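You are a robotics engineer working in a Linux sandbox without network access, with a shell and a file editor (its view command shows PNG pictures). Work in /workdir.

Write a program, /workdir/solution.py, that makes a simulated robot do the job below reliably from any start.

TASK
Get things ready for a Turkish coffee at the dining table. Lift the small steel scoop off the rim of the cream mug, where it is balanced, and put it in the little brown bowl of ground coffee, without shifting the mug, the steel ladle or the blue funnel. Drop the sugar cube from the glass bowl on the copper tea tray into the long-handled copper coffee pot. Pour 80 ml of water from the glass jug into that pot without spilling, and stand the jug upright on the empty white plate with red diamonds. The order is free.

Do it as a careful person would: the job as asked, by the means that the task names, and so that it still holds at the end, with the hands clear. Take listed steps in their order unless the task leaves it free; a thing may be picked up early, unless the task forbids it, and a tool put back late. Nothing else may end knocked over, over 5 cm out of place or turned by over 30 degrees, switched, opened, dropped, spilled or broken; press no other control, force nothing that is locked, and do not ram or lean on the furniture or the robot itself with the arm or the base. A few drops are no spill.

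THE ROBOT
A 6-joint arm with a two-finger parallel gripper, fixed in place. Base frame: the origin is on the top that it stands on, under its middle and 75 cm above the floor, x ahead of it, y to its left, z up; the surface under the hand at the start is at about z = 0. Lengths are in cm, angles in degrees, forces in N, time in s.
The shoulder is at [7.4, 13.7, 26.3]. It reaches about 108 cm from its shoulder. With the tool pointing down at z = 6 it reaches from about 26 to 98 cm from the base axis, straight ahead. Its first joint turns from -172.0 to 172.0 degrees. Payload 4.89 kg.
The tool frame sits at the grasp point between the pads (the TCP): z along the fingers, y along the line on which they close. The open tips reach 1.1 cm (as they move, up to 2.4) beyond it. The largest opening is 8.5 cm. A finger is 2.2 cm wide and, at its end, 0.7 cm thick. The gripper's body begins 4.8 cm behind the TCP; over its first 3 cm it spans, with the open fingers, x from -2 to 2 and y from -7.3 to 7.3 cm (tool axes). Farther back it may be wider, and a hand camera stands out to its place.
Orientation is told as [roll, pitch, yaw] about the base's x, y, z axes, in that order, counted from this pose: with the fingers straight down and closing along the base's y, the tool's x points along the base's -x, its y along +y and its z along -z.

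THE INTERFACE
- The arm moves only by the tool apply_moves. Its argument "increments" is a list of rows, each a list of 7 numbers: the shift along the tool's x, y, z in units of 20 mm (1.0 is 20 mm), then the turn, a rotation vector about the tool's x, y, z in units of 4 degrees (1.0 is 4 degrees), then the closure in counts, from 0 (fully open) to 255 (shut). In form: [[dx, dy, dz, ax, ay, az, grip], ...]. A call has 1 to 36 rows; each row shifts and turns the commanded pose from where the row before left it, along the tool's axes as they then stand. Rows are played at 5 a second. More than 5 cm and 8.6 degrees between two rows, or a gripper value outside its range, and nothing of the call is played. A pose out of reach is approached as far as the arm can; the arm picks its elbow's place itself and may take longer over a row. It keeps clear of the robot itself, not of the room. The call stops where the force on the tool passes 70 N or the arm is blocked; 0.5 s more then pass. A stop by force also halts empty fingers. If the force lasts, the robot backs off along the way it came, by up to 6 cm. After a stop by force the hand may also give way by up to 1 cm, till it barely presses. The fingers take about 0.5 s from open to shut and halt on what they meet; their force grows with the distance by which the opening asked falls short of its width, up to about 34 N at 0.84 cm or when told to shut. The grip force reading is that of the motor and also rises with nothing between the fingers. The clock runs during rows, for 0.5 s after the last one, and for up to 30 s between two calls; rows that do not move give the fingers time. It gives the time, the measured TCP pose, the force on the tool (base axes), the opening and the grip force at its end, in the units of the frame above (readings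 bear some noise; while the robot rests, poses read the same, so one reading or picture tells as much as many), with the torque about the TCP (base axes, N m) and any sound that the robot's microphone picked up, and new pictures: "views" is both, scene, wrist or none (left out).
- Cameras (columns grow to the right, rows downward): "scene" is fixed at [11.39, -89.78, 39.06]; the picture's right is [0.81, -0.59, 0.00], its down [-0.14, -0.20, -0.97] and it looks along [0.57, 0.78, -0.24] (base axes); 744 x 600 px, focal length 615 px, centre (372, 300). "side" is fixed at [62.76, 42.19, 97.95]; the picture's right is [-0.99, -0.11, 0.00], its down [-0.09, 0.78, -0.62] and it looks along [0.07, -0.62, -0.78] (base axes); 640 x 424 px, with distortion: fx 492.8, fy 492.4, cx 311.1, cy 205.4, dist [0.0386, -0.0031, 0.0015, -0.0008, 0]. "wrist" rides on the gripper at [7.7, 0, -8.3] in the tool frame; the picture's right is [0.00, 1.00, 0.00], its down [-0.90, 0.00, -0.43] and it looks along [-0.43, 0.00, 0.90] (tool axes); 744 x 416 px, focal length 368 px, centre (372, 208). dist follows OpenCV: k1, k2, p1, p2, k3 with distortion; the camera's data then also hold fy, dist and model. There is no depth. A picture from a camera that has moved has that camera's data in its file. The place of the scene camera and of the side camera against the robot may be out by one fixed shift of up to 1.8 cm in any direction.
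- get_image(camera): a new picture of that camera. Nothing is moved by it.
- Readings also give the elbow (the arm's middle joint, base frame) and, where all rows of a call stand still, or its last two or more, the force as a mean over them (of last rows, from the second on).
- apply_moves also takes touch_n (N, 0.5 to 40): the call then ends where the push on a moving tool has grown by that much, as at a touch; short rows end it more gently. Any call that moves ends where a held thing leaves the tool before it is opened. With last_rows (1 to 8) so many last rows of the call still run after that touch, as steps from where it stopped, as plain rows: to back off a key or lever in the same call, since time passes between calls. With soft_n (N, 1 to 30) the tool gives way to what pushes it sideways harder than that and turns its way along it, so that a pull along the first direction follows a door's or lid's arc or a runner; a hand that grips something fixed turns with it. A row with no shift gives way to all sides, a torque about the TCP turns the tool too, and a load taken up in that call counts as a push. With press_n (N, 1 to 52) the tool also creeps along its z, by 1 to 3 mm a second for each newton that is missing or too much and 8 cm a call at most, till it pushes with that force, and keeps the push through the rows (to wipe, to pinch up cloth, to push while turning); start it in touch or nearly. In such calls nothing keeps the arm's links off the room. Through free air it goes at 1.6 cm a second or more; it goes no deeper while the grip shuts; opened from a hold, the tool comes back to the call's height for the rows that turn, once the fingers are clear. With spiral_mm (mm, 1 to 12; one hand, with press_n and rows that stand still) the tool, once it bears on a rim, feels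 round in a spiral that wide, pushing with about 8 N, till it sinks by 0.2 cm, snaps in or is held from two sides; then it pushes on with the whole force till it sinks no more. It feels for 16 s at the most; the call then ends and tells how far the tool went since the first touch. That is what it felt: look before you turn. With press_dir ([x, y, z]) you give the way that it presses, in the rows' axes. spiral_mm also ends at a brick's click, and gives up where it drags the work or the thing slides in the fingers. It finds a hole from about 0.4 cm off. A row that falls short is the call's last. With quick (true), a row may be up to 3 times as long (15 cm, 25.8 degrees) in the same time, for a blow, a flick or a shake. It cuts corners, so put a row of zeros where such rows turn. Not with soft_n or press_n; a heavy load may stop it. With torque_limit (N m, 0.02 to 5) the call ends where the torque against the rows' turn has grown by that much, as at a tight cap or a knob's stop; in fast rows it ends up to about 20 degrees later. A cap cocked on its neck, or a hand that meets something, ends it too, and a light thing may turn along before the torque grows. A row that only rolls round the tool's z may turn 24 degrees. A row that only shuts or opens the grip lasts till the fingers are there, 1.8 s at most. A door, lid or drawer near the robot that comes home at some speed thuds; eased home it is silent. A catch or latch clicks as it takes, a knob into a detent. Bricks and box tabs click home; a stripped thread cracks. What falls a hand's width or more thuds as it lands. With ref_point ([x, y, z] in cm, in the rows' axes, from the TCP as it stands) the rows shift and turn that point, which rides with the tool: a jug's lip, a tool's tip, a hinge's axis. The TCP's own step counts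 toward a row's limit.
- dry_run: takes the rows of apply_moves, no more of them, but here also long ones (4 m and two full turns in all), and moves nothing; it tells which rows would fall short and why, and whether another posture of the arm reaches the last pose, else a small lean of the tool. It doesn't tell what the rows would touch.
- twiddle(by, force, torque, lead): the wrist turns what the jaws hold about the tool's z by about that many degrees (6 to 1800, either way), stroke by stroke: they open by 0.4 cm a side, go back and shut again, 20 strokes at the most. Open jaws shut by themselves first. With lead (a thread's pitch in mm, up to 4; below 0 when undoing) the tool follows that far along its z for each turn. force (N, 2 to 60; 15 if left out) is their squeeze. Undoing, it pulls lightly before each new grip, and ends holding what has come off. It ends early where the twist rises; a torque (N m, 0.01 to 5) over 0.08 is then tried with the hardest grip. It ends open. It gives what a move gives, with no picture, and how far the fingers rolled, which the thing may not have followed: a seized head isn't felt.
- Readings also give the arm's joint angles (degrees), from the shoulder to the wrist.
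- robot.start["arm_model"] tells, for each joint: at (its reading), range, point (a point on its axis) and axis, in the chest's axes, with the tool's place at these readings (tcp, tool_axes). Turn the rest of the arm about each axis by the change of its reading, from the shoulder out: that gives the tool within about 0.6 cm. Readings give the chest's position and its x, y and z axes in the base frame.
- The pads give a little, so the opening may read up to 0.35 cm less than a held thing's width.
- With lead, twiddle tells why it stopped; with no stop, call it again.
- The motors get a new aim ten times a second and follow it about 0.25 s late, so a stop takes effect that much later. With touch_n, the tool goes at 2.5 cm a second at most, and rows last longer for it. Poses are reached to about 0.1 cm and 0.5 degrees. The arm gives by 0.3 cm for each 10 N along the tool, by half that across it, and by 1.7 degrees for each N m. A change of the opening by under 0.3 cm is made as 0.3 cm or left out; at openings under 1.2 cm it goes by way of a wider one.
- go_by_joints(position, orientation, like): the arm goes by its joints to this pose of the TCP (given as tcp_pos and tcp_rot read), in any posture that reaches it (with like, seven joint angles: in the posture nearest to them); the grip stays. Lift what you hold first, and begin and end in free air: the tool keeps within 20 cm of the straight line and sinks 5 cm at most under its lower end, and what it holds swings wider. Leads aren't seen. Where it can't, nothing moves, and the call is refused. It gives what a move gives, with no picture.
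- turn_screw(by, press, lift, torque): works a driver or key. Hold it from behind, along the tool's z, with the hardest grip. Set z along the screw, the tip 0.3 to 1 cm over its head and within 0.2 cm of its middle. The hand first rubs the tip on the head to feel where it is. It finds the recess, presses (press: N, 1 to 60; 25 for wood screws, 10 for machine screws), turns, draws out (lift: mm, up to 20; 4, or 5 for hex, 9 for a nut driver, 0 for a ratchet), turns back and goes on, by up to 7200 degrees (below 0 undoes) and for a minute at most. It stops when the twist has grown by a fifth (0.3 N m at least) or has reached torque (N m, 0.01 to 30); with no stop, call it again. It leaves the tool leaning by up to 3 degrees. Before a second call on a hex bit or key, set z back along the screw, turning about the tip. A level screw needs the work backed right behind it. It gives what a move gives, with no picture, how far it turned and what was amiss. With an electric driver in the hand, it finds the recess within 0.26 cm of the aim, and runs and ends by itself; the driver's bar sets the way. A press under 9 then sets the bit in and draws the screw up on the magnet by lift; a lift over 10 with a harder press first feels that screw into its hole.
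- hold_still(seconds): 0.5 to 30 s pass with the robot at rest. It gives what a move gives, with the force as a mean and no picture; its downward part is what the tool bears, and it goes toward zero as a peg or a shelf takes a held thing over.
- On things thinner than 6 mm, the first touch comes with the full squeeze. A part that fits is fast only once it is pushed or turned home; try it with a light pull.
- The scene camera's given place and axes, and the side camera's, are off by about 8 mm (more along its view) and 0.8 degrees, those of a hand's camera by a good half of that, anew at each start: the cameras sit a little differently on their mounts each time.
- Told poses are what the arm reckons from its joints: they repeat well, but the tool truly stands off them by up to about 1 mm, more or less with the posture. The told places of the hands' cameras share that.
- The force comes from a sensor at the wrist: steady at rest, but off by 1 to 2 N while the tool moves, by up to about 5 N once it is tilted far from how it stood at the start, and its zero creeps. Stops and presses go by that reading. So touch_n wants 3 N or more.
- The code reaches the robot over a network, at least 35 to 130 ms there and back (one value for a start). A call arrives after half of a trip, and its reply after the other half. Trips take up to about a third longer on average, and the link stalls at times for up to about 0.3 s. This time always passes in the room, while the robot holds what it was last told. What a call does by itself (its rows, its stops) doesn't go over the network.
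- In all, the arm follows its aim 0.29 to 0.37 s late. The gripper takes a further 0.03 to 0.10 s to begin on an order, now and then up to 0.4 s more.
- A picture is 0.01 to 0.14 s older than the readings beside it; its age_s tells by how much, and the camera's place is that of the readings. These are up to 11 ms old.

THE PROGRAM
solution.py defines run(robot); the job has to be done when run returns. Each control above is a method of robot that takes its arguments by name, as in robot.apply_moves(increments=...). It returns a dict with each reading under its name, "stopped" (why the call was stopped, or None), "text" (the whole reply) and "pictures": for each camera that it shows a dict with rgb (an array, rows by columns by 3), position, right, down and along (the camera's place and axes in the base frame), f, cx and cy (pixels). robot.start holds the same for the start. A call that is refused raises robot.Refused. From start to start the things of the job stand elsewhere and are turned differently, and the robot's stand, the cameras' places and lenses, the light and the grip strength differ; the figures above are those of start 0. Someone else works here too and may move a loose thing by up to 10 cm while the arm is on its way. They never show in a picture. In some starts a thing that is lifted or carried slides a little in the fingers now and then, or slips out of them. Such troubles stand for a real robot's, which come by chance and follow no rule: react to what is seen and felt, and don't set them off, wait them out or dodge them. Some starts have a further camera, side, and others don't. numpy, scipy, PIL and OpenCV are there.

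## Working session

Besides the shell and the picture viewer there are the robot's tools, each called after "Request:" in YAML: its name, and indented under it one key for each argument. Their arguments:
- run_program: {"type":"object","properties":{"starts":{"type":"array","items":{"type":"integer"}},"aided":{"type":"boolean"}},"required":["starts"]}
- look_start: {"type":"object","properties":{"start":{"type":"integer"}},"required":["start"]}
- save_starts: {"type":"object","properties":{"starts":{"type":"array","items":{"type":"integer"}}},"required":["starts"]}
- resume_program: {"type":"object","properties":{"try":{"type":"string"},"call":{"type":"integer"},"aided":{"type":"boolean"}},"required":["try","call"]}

Start 0 reads:
t: 0.0
tcp_pos: [51.42, 8.82, 36.96]
tcp_rot: [-0.1, -0.1, 0.0]
contact_force: [0.0, 0.0, 0.0]
moment: [0.0, 0.0, 0.0]
gripper_width: 8.51
grasp_force: 0.1
joint angles: [-5.8, -5.7, 0.0, 106.6, 101.0, 90.1, -5.8]
elbow: [1.9, 1.11, 68.58]
chest position: [-0.01, -0.0, 26.29]
chest axes: [[1.0, 0.0, 0.0], [0.0, 1.0, 0.0], [0.0, 0.0, 1.0]]
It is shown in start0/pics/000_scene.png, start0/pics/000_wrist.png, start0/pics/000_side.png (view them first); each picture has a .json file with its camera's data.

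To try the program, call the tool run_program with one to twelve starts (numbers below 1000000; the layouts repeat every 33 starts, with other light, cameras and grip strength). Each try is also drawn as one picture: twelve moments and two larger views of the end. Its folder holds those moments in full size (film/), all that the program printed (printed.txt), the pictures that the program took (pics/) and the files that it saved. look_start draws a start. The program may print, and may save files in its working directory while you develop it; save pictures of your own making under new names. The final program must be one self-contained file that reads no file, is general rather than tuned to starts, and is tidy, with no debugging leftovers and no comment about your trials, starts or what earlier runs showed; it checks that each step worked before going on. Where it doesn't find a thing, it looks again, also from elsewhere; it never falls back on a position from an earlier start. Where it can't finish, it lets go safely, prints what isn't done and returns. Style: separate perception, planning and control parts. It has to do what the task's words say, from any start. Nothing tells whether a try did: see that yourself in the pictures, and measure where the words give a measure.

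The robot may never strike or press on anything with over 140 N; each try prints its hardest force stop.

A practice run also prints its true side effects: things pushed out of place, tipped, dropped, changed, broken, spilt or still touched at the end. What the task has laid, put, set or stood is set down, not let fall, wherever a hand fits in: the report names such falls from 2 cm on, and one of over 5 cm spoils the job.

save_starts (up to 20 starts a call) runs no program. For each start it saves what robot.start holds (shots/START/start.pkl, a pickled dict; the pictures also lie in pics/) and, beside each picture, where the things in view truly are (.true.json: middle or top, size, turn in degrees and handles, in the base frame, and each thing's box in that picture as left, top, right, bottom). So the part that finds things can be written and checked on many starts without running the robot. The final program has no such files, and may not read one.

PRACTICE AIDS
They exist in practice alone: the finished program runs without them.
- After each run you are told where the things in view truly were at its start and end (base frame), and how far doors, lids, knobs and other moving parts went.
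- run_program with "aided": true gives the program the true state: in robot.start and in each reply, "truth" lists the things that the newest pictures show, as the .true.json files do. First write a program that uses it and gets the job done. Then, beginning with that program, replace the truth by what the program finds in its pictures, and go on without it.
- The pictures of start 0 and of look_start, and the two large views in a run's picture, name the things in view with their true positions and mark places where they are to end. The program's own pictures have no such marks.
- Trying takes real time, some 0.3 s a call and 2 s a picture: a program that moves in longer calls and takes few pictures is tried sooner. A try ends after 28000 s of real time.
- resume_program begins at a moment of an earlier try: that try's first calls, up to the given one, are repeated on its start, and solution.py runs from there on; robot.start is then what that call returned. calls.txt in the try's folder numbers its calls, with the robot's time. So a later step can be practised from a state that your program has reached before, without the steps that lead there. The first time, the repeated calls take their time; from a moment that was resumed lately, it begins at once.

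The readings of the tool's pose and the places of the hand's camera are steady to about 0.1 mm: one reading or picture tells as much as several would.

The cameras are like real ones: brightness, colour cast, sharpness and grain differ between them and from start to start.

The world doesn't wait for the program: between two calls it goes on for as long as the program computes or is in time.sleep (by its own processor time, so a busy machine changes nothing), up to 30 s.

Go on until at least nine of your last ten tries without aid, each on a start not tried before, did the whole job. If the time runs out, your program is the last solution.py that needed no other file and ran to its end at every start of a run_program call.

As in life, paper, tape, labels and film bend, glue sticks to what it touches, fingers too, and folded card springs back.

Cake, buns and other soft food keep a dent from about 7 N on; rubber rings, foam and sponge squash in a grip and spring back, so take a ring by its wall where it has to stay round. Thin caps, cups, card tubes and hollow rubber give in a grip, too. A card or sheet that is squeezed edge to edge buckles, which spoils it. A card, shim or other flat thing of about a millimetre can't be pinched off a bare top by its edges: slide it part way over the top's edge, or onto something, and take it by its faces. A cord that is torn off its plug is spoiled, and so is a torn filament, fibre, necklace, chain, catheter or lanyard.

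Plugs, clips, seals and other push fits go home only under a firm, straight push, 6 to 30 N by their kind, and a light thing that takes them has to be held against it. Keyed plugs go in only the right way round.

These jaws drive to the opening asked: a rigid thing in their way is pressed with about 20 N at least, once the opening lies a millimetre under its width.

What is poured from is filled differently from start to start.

```bash
cd /workdir; ls -laR . | head -50; cat start0/pics/*.json; nproc; free -g; python3 -V; pip list 2>/dev/null | head -80
```

```text
.:
total 16
drwxr-xr-x  4 agent agent 4096 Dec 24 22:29 .
drwxr-xr-x 22 root  root  4096 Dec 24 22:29 ..
drwxr-xr-x  2 agent agent 4096 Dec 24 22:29 pics
drwxr-xr-x  3 agent agent 4096 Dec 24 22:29 start0

./pics:
total 8
drwxr-xr-x 2 agent agent 4096 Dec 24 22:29 .
drwxr-xr-x 4 agent agent 4096 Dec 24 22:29 ..

./start0:
total 12
drwxr-xr-x 3 agent agent 4096 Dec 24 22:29 .
drwxr-xr-x 4 agent agent 4096 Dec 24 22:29 ..
drwxr-xr-x 2 agent agent 4096 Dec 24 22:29 pics

./start0/pics:
total 1724
drwxr-xr-x 2 agent agent   4096 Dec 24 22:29 .
drwxr-xr-x 3 agent agent   4096 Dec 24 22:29 ..
-rw-r--r-- 1 agent agent    194 Jan  1  1970 000_scene.json
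-rw-r--r-- 1 agent agent 784929 Jan  1  1970 000_scene.png
-rw-r--r-- 1 agent agent    275 Jan  1  1970 000_side.json
-rw-r--r-- 1 agent agent 430792 Jan  1  1970 000_side.png
-rw-r--r-- 1 agent agent    193 Jan  1  1970 000_wrist.json
-rw-r--r-- 1 agent agent 523183 Jan  1  1970 000_wrist.png
{"position": [11.39, -89.78, 39.06], "right": [0.8078, -0.5895, 0.0], "down": [-0.1439, -0.1972, -0.9698], "along": [0.5717, 0.7833, -0.2441], "f": 615.3, "cx": 372.0, "cy": 300.0, "age_s": 0.1}{"position": [62.76, 42.19, 97.95], "right": [-0.9936, -0.1127, 0.0], "down": [-0.0882, 0.7777, -0.6225], "along": [0.0702, -0.6185, -0.7826], "f": 492.8, "cx": 311.1, "cy": 205.4, "fy": 492.4, "dist": [0.0386, -0.0031, 0.0015, -0.0008, 0], "model": "radial", "age_s": 0.114}{"position": [43.78, 8.94, 45.26], "right": [-0.0012, 1.0, -0.0009], "down": [0.9022, 0.0014, 0.4313], "along": [0.4313, -0.0003, -0.9022], "f": 368.2, "cx": 372.0, "cy": 208.0, "age_s": 0.028}2
               total        used        free      shared  buff/cache   available
Mem:               3           0           3           0           0           3
Swap:              0           0           0
Python 3.13.15
```

View /workdir/start0/pics/000_scene.png

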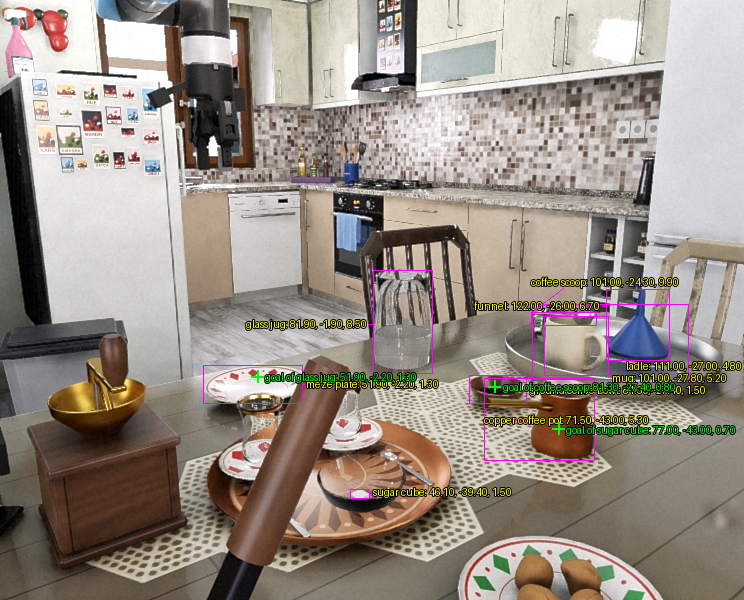

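View /workdir/start0/pics/000_wrist.png

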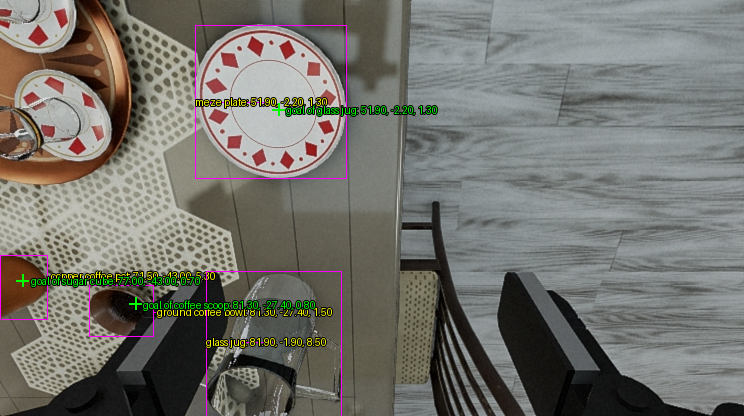

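View /workdir/start0/pics/000_side.png

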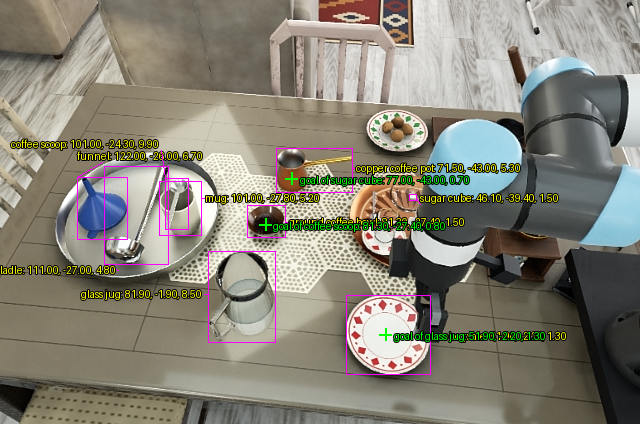

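Request:
save_starts:
  starts: [0,1,2,3,4,5,6,7,8,9,10,11,12,13,14,15,16,17,18,19]

```text
shots/0: start.pkl, pics/000_scene.true.json, pics/000_wrist.true.json, pics/000_side.true.json
shots/1: start.pkl, pics/000_scene.true.json, pics/000_wrist.true.json, pics/000_side.true.json
shots/2: start.pkl, pics/000_scene.true.json, pics/000_wrist.true.json, pics/000_side.true.json
shots/3: start.pkl, pics/000_scene.true.json, pics/000_wrist.true.json, pics/000_side.true.json
shots/4: start.pkl, pics/000_scene.true.json, pics/000_wrist.true.json, pics/000_side.true.json
shots/5: start.pkl, pics/000_scene.true.json, pics/000_wrist.true.json, pics/000_side.true.json
shots/6: start.pkl, pics/000_scene.true.json, pics/000_wrist.true.json, pics/000_side.true.json
shots/7: start.pkl, pics/000_scene.true.json, pics/000_wrist.true.json, pics/000_side.true.json
shots/8: start.pkl, pics/000_scene.true.json, pics/000_wrist.true.json, pics/000_side.true.json
shots/9: start.pkl, pics/000_scene.true.json, pics/000_wrist.true.json, pics/000_side.true.json
shots/10: start.pkl, pics/000_scene.true.json, pics/000_wrist.true.json, pics/000_side.true.json
shots/11: start.pkl, pics/000_scene.true.json, pics/000_wrist.true.json, pics/000_side.true.json
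shots/12: start.pkl, pics/000_scene.true.json, pics/000_wrist.true.json, pics/000_side.true.json
shots/13: start.pkl, pics/000_scene.true.json, pics/000_wrist.true.json, pics/000_side.true.json
shots/14: start.pkl, pics/000_scene.true.json, pics/000_wrist.true.json, pics/000_side.true.json
shots/15: start.pkl, pics/000_scene.true.json, pics/000_wrist.true.json, pics/000_side.true.json
shots/16: start.pkl, pics/000_scene.true.json, pics/000_wrist.true.json, pics/000_side.true.json
shots/17: start.pkl, pics/000_scene.true.json, pics/000_wrist.true.json, pics/000_side.true.json
shots/18: start.pkl, pics/000_scene.true.json, pics/000_wrist.true.json, pics/000_side.true.json
shots/19: start.pkl, pics/000_scene.true.json, pics/000_wrist.true.json, pics/000_side.true.json
```

Request:
save_starts:
  starts: [20,21,22,23,24,25,26,27,28,29,30,31,32]

```text
shots/20: start.pkl, pics/000_scene.true.json, pics/000_wrist.true.json, pics/000_side.true.json
shots/21: start.pkl, pics/000_scene.true.json, pics/000_wrist.true.json, pics/000_side.true.json
shots/22: start.pkl, pics/000_scene.true.json, pics/000_wrist.true.json, pics/000_side.true.json
shots/23: start.pkl, pics/000_scene.true.json, pics/000_wrist.true.json, pics/000_side.true.json
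shots/24: start.pkl, pics/000_scene.true.json, pics/000_wrist.true.json, pics/000_side.true.json
shots/25: start.pkl, pics/000_scene.true.json, pics/000_wrist.true.json, pics/000_side.true.json
shots/26: start.pkl, pics/000_scene.true.json, pics/000_wrist.true.json, pics/000_side.true.json
shots/27: start.pkl, pics/000_scene.true.json, pics/000_wrist.true.json, pics/000_side.true.json
shots/28: start.pkl, pics/000_scene.true.json, pics/000_wrist.true.json, pics/000_side.true.json
shots/29: start.pkl, pics/000_scene.true.json, pics/000_wrist.true.json, pics/000_side.true.json
shots/30: start.pkl, pics/000_scene.true.json, pics/000_wrist.true.json, pics/000_side.true.json
shots/31: start.pkl, pics/000_scene.true.json, pics/000_wrist.true.json, pics/000_side.true.json
shots/32: start.pkl, pics/000_scene.true.json, pics/000_wrist.true.json, pics/000_side.true.json
```

```bash
cd /workdir; cat shots/0/pics/*true.json; python3 -c "
import pickle
d=pickle.load(open('shots/0/start.pkl','rb'))
for k,v in d.items():
    if k=='pictures':
        for c,p in v.items(): print(c,{a:(b if a!='rgb' else b.shape) for a,b in p.items()})
    else: print(k,repr(v))
"; python3 -c "
import pkgutil
print([m.name for m in pkgutil.iter_modules() if 'site-packages' in str(m.module_finder)])"
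```

```text
{"time_s": 0.0, "things": [{"name": "ladle", "centre": [111.0, -27.0, 4.8], "size": [30.9, 8.2, 8.7], "yaw": 90.0, "tilt": 0, "foot_top_z": [0.4, 9.1], "handles": [[110.9, -32.6, 2.1]], "box": [532, 304, 688, 379]}, {"name": "funnel", "centre": [122.0, -26.0, 6.7], "size": [13.5, 11.5, 12.5], "yaw": 90.0, "tilt": 0, "foot_top_z": [0.4, 12.9], "box": [606, 289, 669, 360]}, {"name": "mug", "centre": [101.0, -27.8, 5.2], "size": [11.6, 7.8, 9.5], "yaw": -90.0, "tilt": 0, "foot_top_z": [0.4, 9.9], "handles": [[101.0, -33.2, 5.9]], "box": [544, 316, 608, 375]}, {"name": "coffee scoop", "centre": [101.0, -24.3, 9.9], "size": [13.0, 4.0, 1.7], "yaw": 90.0, "tilt": 9, "foot_top_z": [8.0, 11.9], "handles": [[101.0, -20.8, 9.9]], "box": [531, 312, 596, 325]}, {"name": "ground coffee bowl", "centre": [81.3, -27.4, 1.5], "size": [9.0, 8.6, 2.9], "yaw": 71.0, "tilt": 0, "foot_top_z": [0.0, 2.9], "box": [469, 375, 526, 403]}, {"name": "sugar cube", "centre": [46.1, -39.4, 1.5], "size": [1.6, 1.6, 1.1], "yaw": 4.0, "tilt": 0, "foot_top_z": [0.9, 2.0], "box": [350, 489, 369, 498]}, {"name": "copper coffee pot", "centre": [71.5, -43.0, 5.3], "size": [19.3, 8.2, 10.5], "yaw": 180.0, "tilt": 0, "foot_top_z": [0.0, 10.5], "handles": [[66.0, -43.0, 8.8]], "box": [484, 378, 594, 460]}, {"name": "glass jug", "centre": [81.9, -1.9, 8.5], "size": [16.2, 10.5, 17.0], "yaw": 66.0, "tilt": 0, "foot_top_z": [0.0, 17.0], "handles": [[84.8, 4.7, 10.2]], "box": [373, 270, 432, 373]}, {"name": "meze plate", "centre": [51.9, -2.2, 1.3], "size": [17.0, 17.0, 2.5], "yaw": -111.0, "tilt": 0, "foot_top_z": [0.0, 2.5], "box": [203, 365, 302, 403]}]}{"time_s": 0.0, "things": [{"name": "ladle", "centre": [111.0, -27.0, 4.8], "size": [30.9, 8.2, 8.7], "yaw": 90.0, "tilt": 0, "foot_top_z": [0.4, 9.1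], "handles": [[110.9, -32.6, 2.1]], "box": [104, 166, 168, 264]}, {"name": "funnel", "centre": [122.0, -26.0, 6.7], "size": [13.5, 11.5, 12.5], "yaw": 90.0, "tilt": 0, "foot_top_z": [0.4, 12.9], "box": [77, 177, 127, 239]}, {"name": "mug", "centre": [101.0, -27.8, 5.2], "size": [11.6, 7.8, 9.5], "yaw": -90.0, "tilt": 0, "foot_top_z": [0.4, 9.9], "handles": [[101.0, -33.2, 5.9]], "box": [159, 181, 201, 235]}, {"name": "coffee scoop", "centre": [101.0, -24.3, 9.9], "size": [13.0, 4.0, 1.7], "yaw": 90.0, "tilt": 9, "foot_top_z": [8.0, 11.9], "handles": [[101.0, -20.8, 9.9]], "box": [165, 178, 188, 229]}, {"name": "ground coffee bowl", "centre": [81.3, -27.4, 1.5], "size": [9.0, 8.6, 2.9], "yaw": 71.0, "tilt": 0, "foot_top_z": [0.0, 2.9], "box": [247, 205, 285, 237]}, {"name": "sugar cube", "centre": [46.1, -39.4, 1.5], "size": [1.6, 1.6, 1.1], "yaw": 4.0, "tilt": 0, "foot_top_z": [0.9, 2.0], "box": [409, 194, 416, 200]}, {"name": "copper coffee pot", "centre": [71.5, -43.0, 5.3], "size": [19.3, 8.2, 10.5], "yaw": 180.0, "tilt": 0, "foot_top_z": [0.0, 10.5], "handles": [[66.0, -43.0, 8.8]], "box": [276, 148, 352, 192]}, {"name": "glass jug", "centre": [81.9, -1.9, 8.5], "size": [16.2, 10.5, 17.0], "yaw": 66.0, "tilt": 0, "foot_top_z": [0.0, 17.0], "handles": [[84.8, 4.7, 10.2]], "box": [208, 251, 275, 342]}, {"name": "meze plate", "centre": [51.9, -2.2, 1.3], "size": [17.0, 17.0, 2.5], "yaw": -111.0, "tilt": 0, "foot_top_z": [0.0, 2.5], "box": [346, 295, 430, 374]}]}{"time_s": 0.0, "things": [{"name": "ladle", "centre": [111.0, -27.0, 4.8], "size": [30.9, 8.2, 8.7], "yaw": 90.0, "tilt": 0, "foot_top_z": [0.4, 9.1], "handles": [[110.9, -32.6, 2.1]]}, {"name": "funnel", "centre": [122.0, -26.0, 6.7], "size": [13.5, 11.5, 12.5], "yaw": 90.0, "tilt": 0, "foot_top_z": [0.4, 12.9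]}, {"name": "mug", "centre": [101.0, -27.8, 5.2], "size": [11.6, 7.8, 9.5], "yaw": -90.0, "tilt": 0, "foot_top_z": [0.4, 9.9], "handles": [[101.0, -33.2, 5.9]]}, {"name": "coffee scoop", "centre": [101.0, -24.3, 9.9], "size": [13.0, 4.0, 1.7], "yaw": 90.0, "tilt": 9, "foot_top_z": [8.0, 11.9], "handles": [[101.0, -20.8, 9.9]]}, {"name": "ground coffee bowl", "centre": [81.3, -27.4, 1.5], "size": [9.0, 8.6, 2.9], "yaw": 71.0, "tilt": 0, "foot_top_z": [0.0, 2.9], "box": [89, 285, 153, 336]}, {"name": "sugar cube", "centre": [46.1, -39.4, 1.5], "size": [1.6, 1.6, 1.1], "yaw": 4.0, "tilt": 0, "foot_top_z": [0.9, 2.0]}, {"name": "copper coffee pot", "centre": [71.5, -43.0, 5.3], "size": [19.3, 8.2, 10.5], "yaw": 180.0, "tilt": 0, "foot_top_z": [0.0, 10.5], "handles": [[66.0, -43.0, 8.8]], "box": [0, 255, 47, 319]}, {"name": "glass jug", "centre": [81.9, -1.9, 8.5], "size": [16.2, 10.5, 17.0], "yaw": 66.0, "tilt": 0, "foot_top_z": [0.0, 17.0], "handles": [[84.8, 4.7, 10.2]], "box": [206, 271, 341, 416]}, {"name": "meze plate", "centre": [51.9, -2.2, 1.3], "size": [17.0, 17.0, 2.5], "yaw": -111.0, "tilt": 0, "foot_top_z": [0.0, 2.5], "box": [195, 25, 346, 178]}]}stopped None
text 't: 0.0\ntcp_pos: [51.42, 8.82, 36.96]\ntcp_rot: [-0.1, -0.1, 0.0]\ncontact_force: [0.0, 0.0, 0.0]\nmoment: [0.0, 0.0, 0.0]\ngripper_width: 8.51\ngrasp_force: 0.1\njoint angles: [-5.8, -5.7, 0.0, 106.6, 101.0, 90.1, -5.8]\nelbow: [1.9, 1.11, 68.58]\nchest position: [-0.01, -0.0, 26.29]\nchest axes: [[1.0, 0.0, 0.0], [0.0, 1.0, 0.0], [0.0, 0.0, 1.0]]'
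t 0.0
tcp_pos [51.42, 8.82, 36.96]
tcp_rot [-0.1, -0.1, 0.0]
contact_force [0.0, 0.0, 0.0]
moment [0.0, 0.0, 0.0]
gripper_width 8.51
grasp_force 0.1
joint angles [-5.8, -5.7, 0.0, 106.6, 101.0, 90.1, -5.8]
elbow [1.9, 1.11, 68.58]
chest position [-0.01, -0.0, 26.29]
chest axes [[1.0, 0.0, 0.0], [0.0, 1.0, 0.0], [0.0, 0.0, 1.0]]
scene {'position': array([ 11.39, -89.78,  39.06]), 'right': array([ 0.8078, -0.5895,  0.    ]), 'down': array([-0.1439, -0.1972, -0.9698]), 'along': array([ 0.5717,  0.7833, -0.2441]), 'f': 615.3, 'cx': 372.0, 'cy': 300.0, 'age_s': 0.1, 'rgb': (600, 744, 3)}
wrist {'position': array([43.78,  8.94, 45.26]), 'right': array([-1.2e-03,  1.0e+00, -9.0e-04]), 'down': array([0.9022, 0.0014, 0.4313]), 'along': array([ 4.313e-01, -3.000e-04, -9.022e-01]), 'f': 368.2, 'cx': 372.0, 'cy': 208.0, 'age_s': 0.028, 'rgb': (416, 744, 3)}
side {'position': array([62.76, 42.19, 97.95]), 'right': array([-0.9936, -0.1127,  0.    ]), 'down': array([-0.0882,  0.7777, -0.6225]), 'along': array([ 0.0702, -0.6185, -0.7826]), 'f': 492.8, 'cx': 311.1, 'cy': 205.4, 'fy': 492.4, 'dist': array([ 0.0386, -0.0031,  0.0015, -0.0008,  0.    ]), 'model': 'radial', 'age_s': 0.114, 'rgb': (424, 640, 3)}
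arm_model {'at': [-5.79, -5.69, 0.0, 106.64, 101.02, 90.06, -5.83], 'range': [[-170.0, 170.0], [-95.0, 112.0], [0.0, 0.0], [2.0, 164.0], [-66.0, 273.0], [-170.0, 170.0], [-175.0, 175.0]], 'point': [[6.0, 0.0, 0.0], [7.39, 13.73, 0.0], [7.39, 13.73, 0.0], [1.88, 1.12, 42.29], [40.17, -2.76, 34.85], [41.45, 9.87, 34.85], [51.41, 8.85, 24.87]], 'axis': [[0.0, 0.0, 1.0], [0.1009, 0.9949, 0.0], [0.0, 0.0, 0.0], [0.1009, 0.9949, 0.0], [-0.1009, -0.9949, 0.0], [-0.9949, 0.1009, -0.0014], [0.0013, -0.0012, -1.0]], 'slides': [False, False, False, False, False, False, False], 'tcp': [51.43, 8.84, 10.66], 'tool_axes': [[-1.0, -0.0007, -0.0013], [-0.0007, 1.0, -0.0012], [0.0013, -0.0012, -1.0]]}
['OpenGL', 'PIL', 'absl', 'etils', 'fsspec', 'glfw', 'importlib_resources', 'mujoco', 'numpy', 'scipy', 'typing_extensions', 'zipp']
```

```bash
cd /workdir; cat > tt.py <<'E'
import json,pickle,numpy as np
for s in range(33):
    d=pickle.load(open(f'shots/{s}/start.pkl','rb'))
    T={}
    for c in d['pictures']:
        for t in json.load(open(f'shots/{s}/pics/000_{c}.true.json'))['things']: T[t['name']]=t
    print('==',s,d['tcp_pos'],d['tcp_rot'],list(d['pictures']),'f',[p['f'] for p in d['pictures'].values()], d['chest position'], d['pictures']['scene']['position'])
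    for n,t in T.items(): print('   %-20s'%n,t['centre'],t['size'],t['yaw'],t['tilt'],t['foot_top_z'],t.get('handles',''))
E
python3 tt.py | head -130
```

```text
== 0 [51.42, 8.82, 36.96] [-0.1, -0.1, 0.0] ['scene', 'wrist', 'side'] f [615.3, 368.2, 492.8] [-0.01, -0.0, 26.29] [ 11.39 -89.78  39.06]
   ladle                [111.0, -27.0, 4.8] [30.9, 8.2, 8.7] 90.0 0 [0.4, 9.1] [[110.9, -32.6, 2.1]]
   funnel               [122.0, -26.0, 6.7] [13.5, 11.5, 12.5] 90.0 0 [0.4, 12.9] 
   mug                  [101.0, -27.8, 5.2] [11.6, 7.8, 9.5] -90.0 0 [0.4, 9.9] [[101.0, -33.2, 5.9]]
   coffee scoop         [101.0, -24.3, 9.9] [13.0, 4.0, 1.7] 90.0 9 [8.0, 11.9] [[101.0, -20.8, 9.9]]
   ground coffee bowl   [81.3, -27.4, 1.5] [9.0, 8.6, 2.9] 71.0 0 [0.0, 2.9] 
   sugar cube           [46.1, -39.4, 1.5] [1.6, 1.6, 1.1] 4.0 0 [0.9, 2.0] 
   copper coffee pot    [71.5, -43.0, 5.3] [19.3, 8.2, 10.5] 180.0 0 [0.0, 10.5] [[66.0, -43.0, 8.8]]
   glass jug            [81.9, -1.9, 8.5] [16.2, 10.5, 17.0] 66.0 0 [0.0, 17.0] [[84.8, 4.7, 10.2]]
   meze plate           [51.9, -2.2, 1.3] [17.0, 17.0, 2.5] -111.0 0 [0.0, 2.5] 
== 1 [56.55, 9.12, 35.47] [-0.1, 0.0, -0.1] ['scene', 'wrist', 'side'] f [614.5, 368.2, 525.2] [0.01, 0.0, 26.29] [  55.07 -114.52   56.44]
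   ladle                [111.0, -27.0, 4.8] [30.9, 8.2, 8.7] 90.0 0 [0.4, 9.1] [[110.9, -32.6, 2.1]]
   funnel               [122.0, -26.0, 6.7] [13.5, 11.5, 12.5] 90.0 0 [0.4, 12.9] 
   mug                  [101.0, -27.8, 5.2] [11.6, 7.8, 9.5] -90.0 0 [0.4, 9.9] [[101.0, -33.2, 5.9]]
   coffee scoop         [101.0, -24.3, 9.9] [13.0, 4.0, 1.7] 90.0 9 [8.0, 11.9] [[101.0, -20.8, 9.9]]
   ground coffee bowl   [77.5, -26.6, 1.5] [9.0, 8.6, 2.9] -158.0 0 [0.0, 2.9] 
   sugar cube           [46.1, -39.4, 1.5] [1.6, 1.6, 1.1] 4.0 0 [0.9, 2.0] 
   copper coffee pot    [71.5, -43.0, 5.3] [19.3, 8.2, 10.5] 180.0 0 [0.0, 10.5] [[66.0, -43.0, 8.8]]
   glass jug            [78.8, -10.0, 8.5] [16.2, 10.5, 17.0] 17.0 0 [0.0, 17.0] [[85.7, -7.9, 10.2]]
   meze plate           [39.9, 2.8, 1.3] [17.0, 17.0, 2.5] -110.0 0 [0.0, 2.5] 
== 2 [54.47, -26.39, 35.4] [0.0, 0.0, 0.0] ['scene', 'wrist', 'side'] f [733.9, 368.2, 535.1] [0.0, 0.0, 26.3] [-11.5  -69.44  60.27]
   ladle                [111.0, -27.0, 4.8] [30.9, 8.2, 8.7] 90.0 0 [0.4, 9.1] [[110.9, -32.6, 2.1]]
   funnel               [122.0, -26.0, 6.7] [13.5, 11.5, 12.5] 90.0 0 [0.4, 12.9] 
   mug                  [101.0, -27.8, 5.2] [11.6, 7.8, 9.5] -90.0 0 [0.4, 9.9] [[101.0, -33.2, 5.9]]
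   coffee scoop         [101.0, -24.3, 9.9] [13.0, 4.0, 1.7] 90.0 9 [8.0, 11.9] [[101.0, -20.8, 9.9]]
   ground coffee bowl   [82.5, -28.3, 1.5] [9.0, 8.6, 2.9] -56.0 0 [0.0, 2.9] 
   sugar cube           [46.1, -39.4, 1.5] [1.6, 1.6, 1.1] 4.0 0 [0.9, 2.0] 
   copper coffee pot    [71.5, -43.0, 5.3] [19.3, 8.2, 10.5] 180.0 0 [0.0, 10.5] [[66.0, -43.0, 8.8]]
   glass jug            [81.8, -6.3, 8.5] [16.2, 10.5, 17.0] 70.0 0 [0.0, 17.0] [[84.2, 0.5, 10.2]]
   meze plate           [38.5, 1.4, 1.3] [17.0, 17.0, 2.5] 128.0 0 [0.0, 2.5] 
   tea glass            [41.0, -26.0, 5.6] [5.5, 5.5, 8.4] 0.0 0 [1.4, 9.8] 
   tea saucer           [41.0, -26.0, 1.5] [10.4, 10.4, 2.2] 0.0 0 [0.4, 2.6] Traceback (most recent call last):
  File "/workdir/tt.py", line 8, in <module>
    for n,t in T.items(): print('   %-20s'%n,t['centre'],t['size'],t['yaw'],t['tilt'],t['foot_top_z'],t.get('handles',''))
                                                         ~^^^^^^^^
KeyError: 'size'
```

```bash
cd /workdir; cat > mont.py <<'E'
import sys,cv2,numpy as np
def mont(files,cols,out,scale=1.0,labels=None):
    ims=[cv2.imread(f) if isinstance(f,str) else f for f in files]
    ims=[cv2.resize(i,None,fx=scale,fy=scale,interpolation=cv2.INTER_AREA if scale<1 else cv2.INTER_CUBIC) for i in ims]
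    h=max(i.shape[0] for i in ims);w=max(i.shape[1] for i in ims)
    rows=(len(ims)+cols-1)//cols
    M=np.zeros((rows*h,cols*w,3),np.uint8)
    for k,i in enumerate(ims):
        i=i.copy()
        if labels: cv2.putText(i,str(labels[k]),(4,18),0,0.6,(0,255,255),2)
        M[k//cols*h:k//cols*h+i.shape[0],k%cols*w:k%cols*w+i.shape[1]]=i
    cv2.imwrite(out,M)
if __name__=='__main__':
    mont(sys.argv[4:],int(sys.argv[2]),sys.argv[1],float(sys.argv[3]),[f.split('/')[-1][:-4] for f in sys.argv[4:]])
E
mkdir -p v; python3 -c "
from mont import *
r=range(1,10)
mont([f'shots/{s}/pics/000_scene.png' for s in r],3,'v/a.png',0.8,list(r))
mont([f'shots/{s}/pics/000_side.png' for s in r],3,'v/b.png',1,list(r))
"
```

```text
(no output)
```

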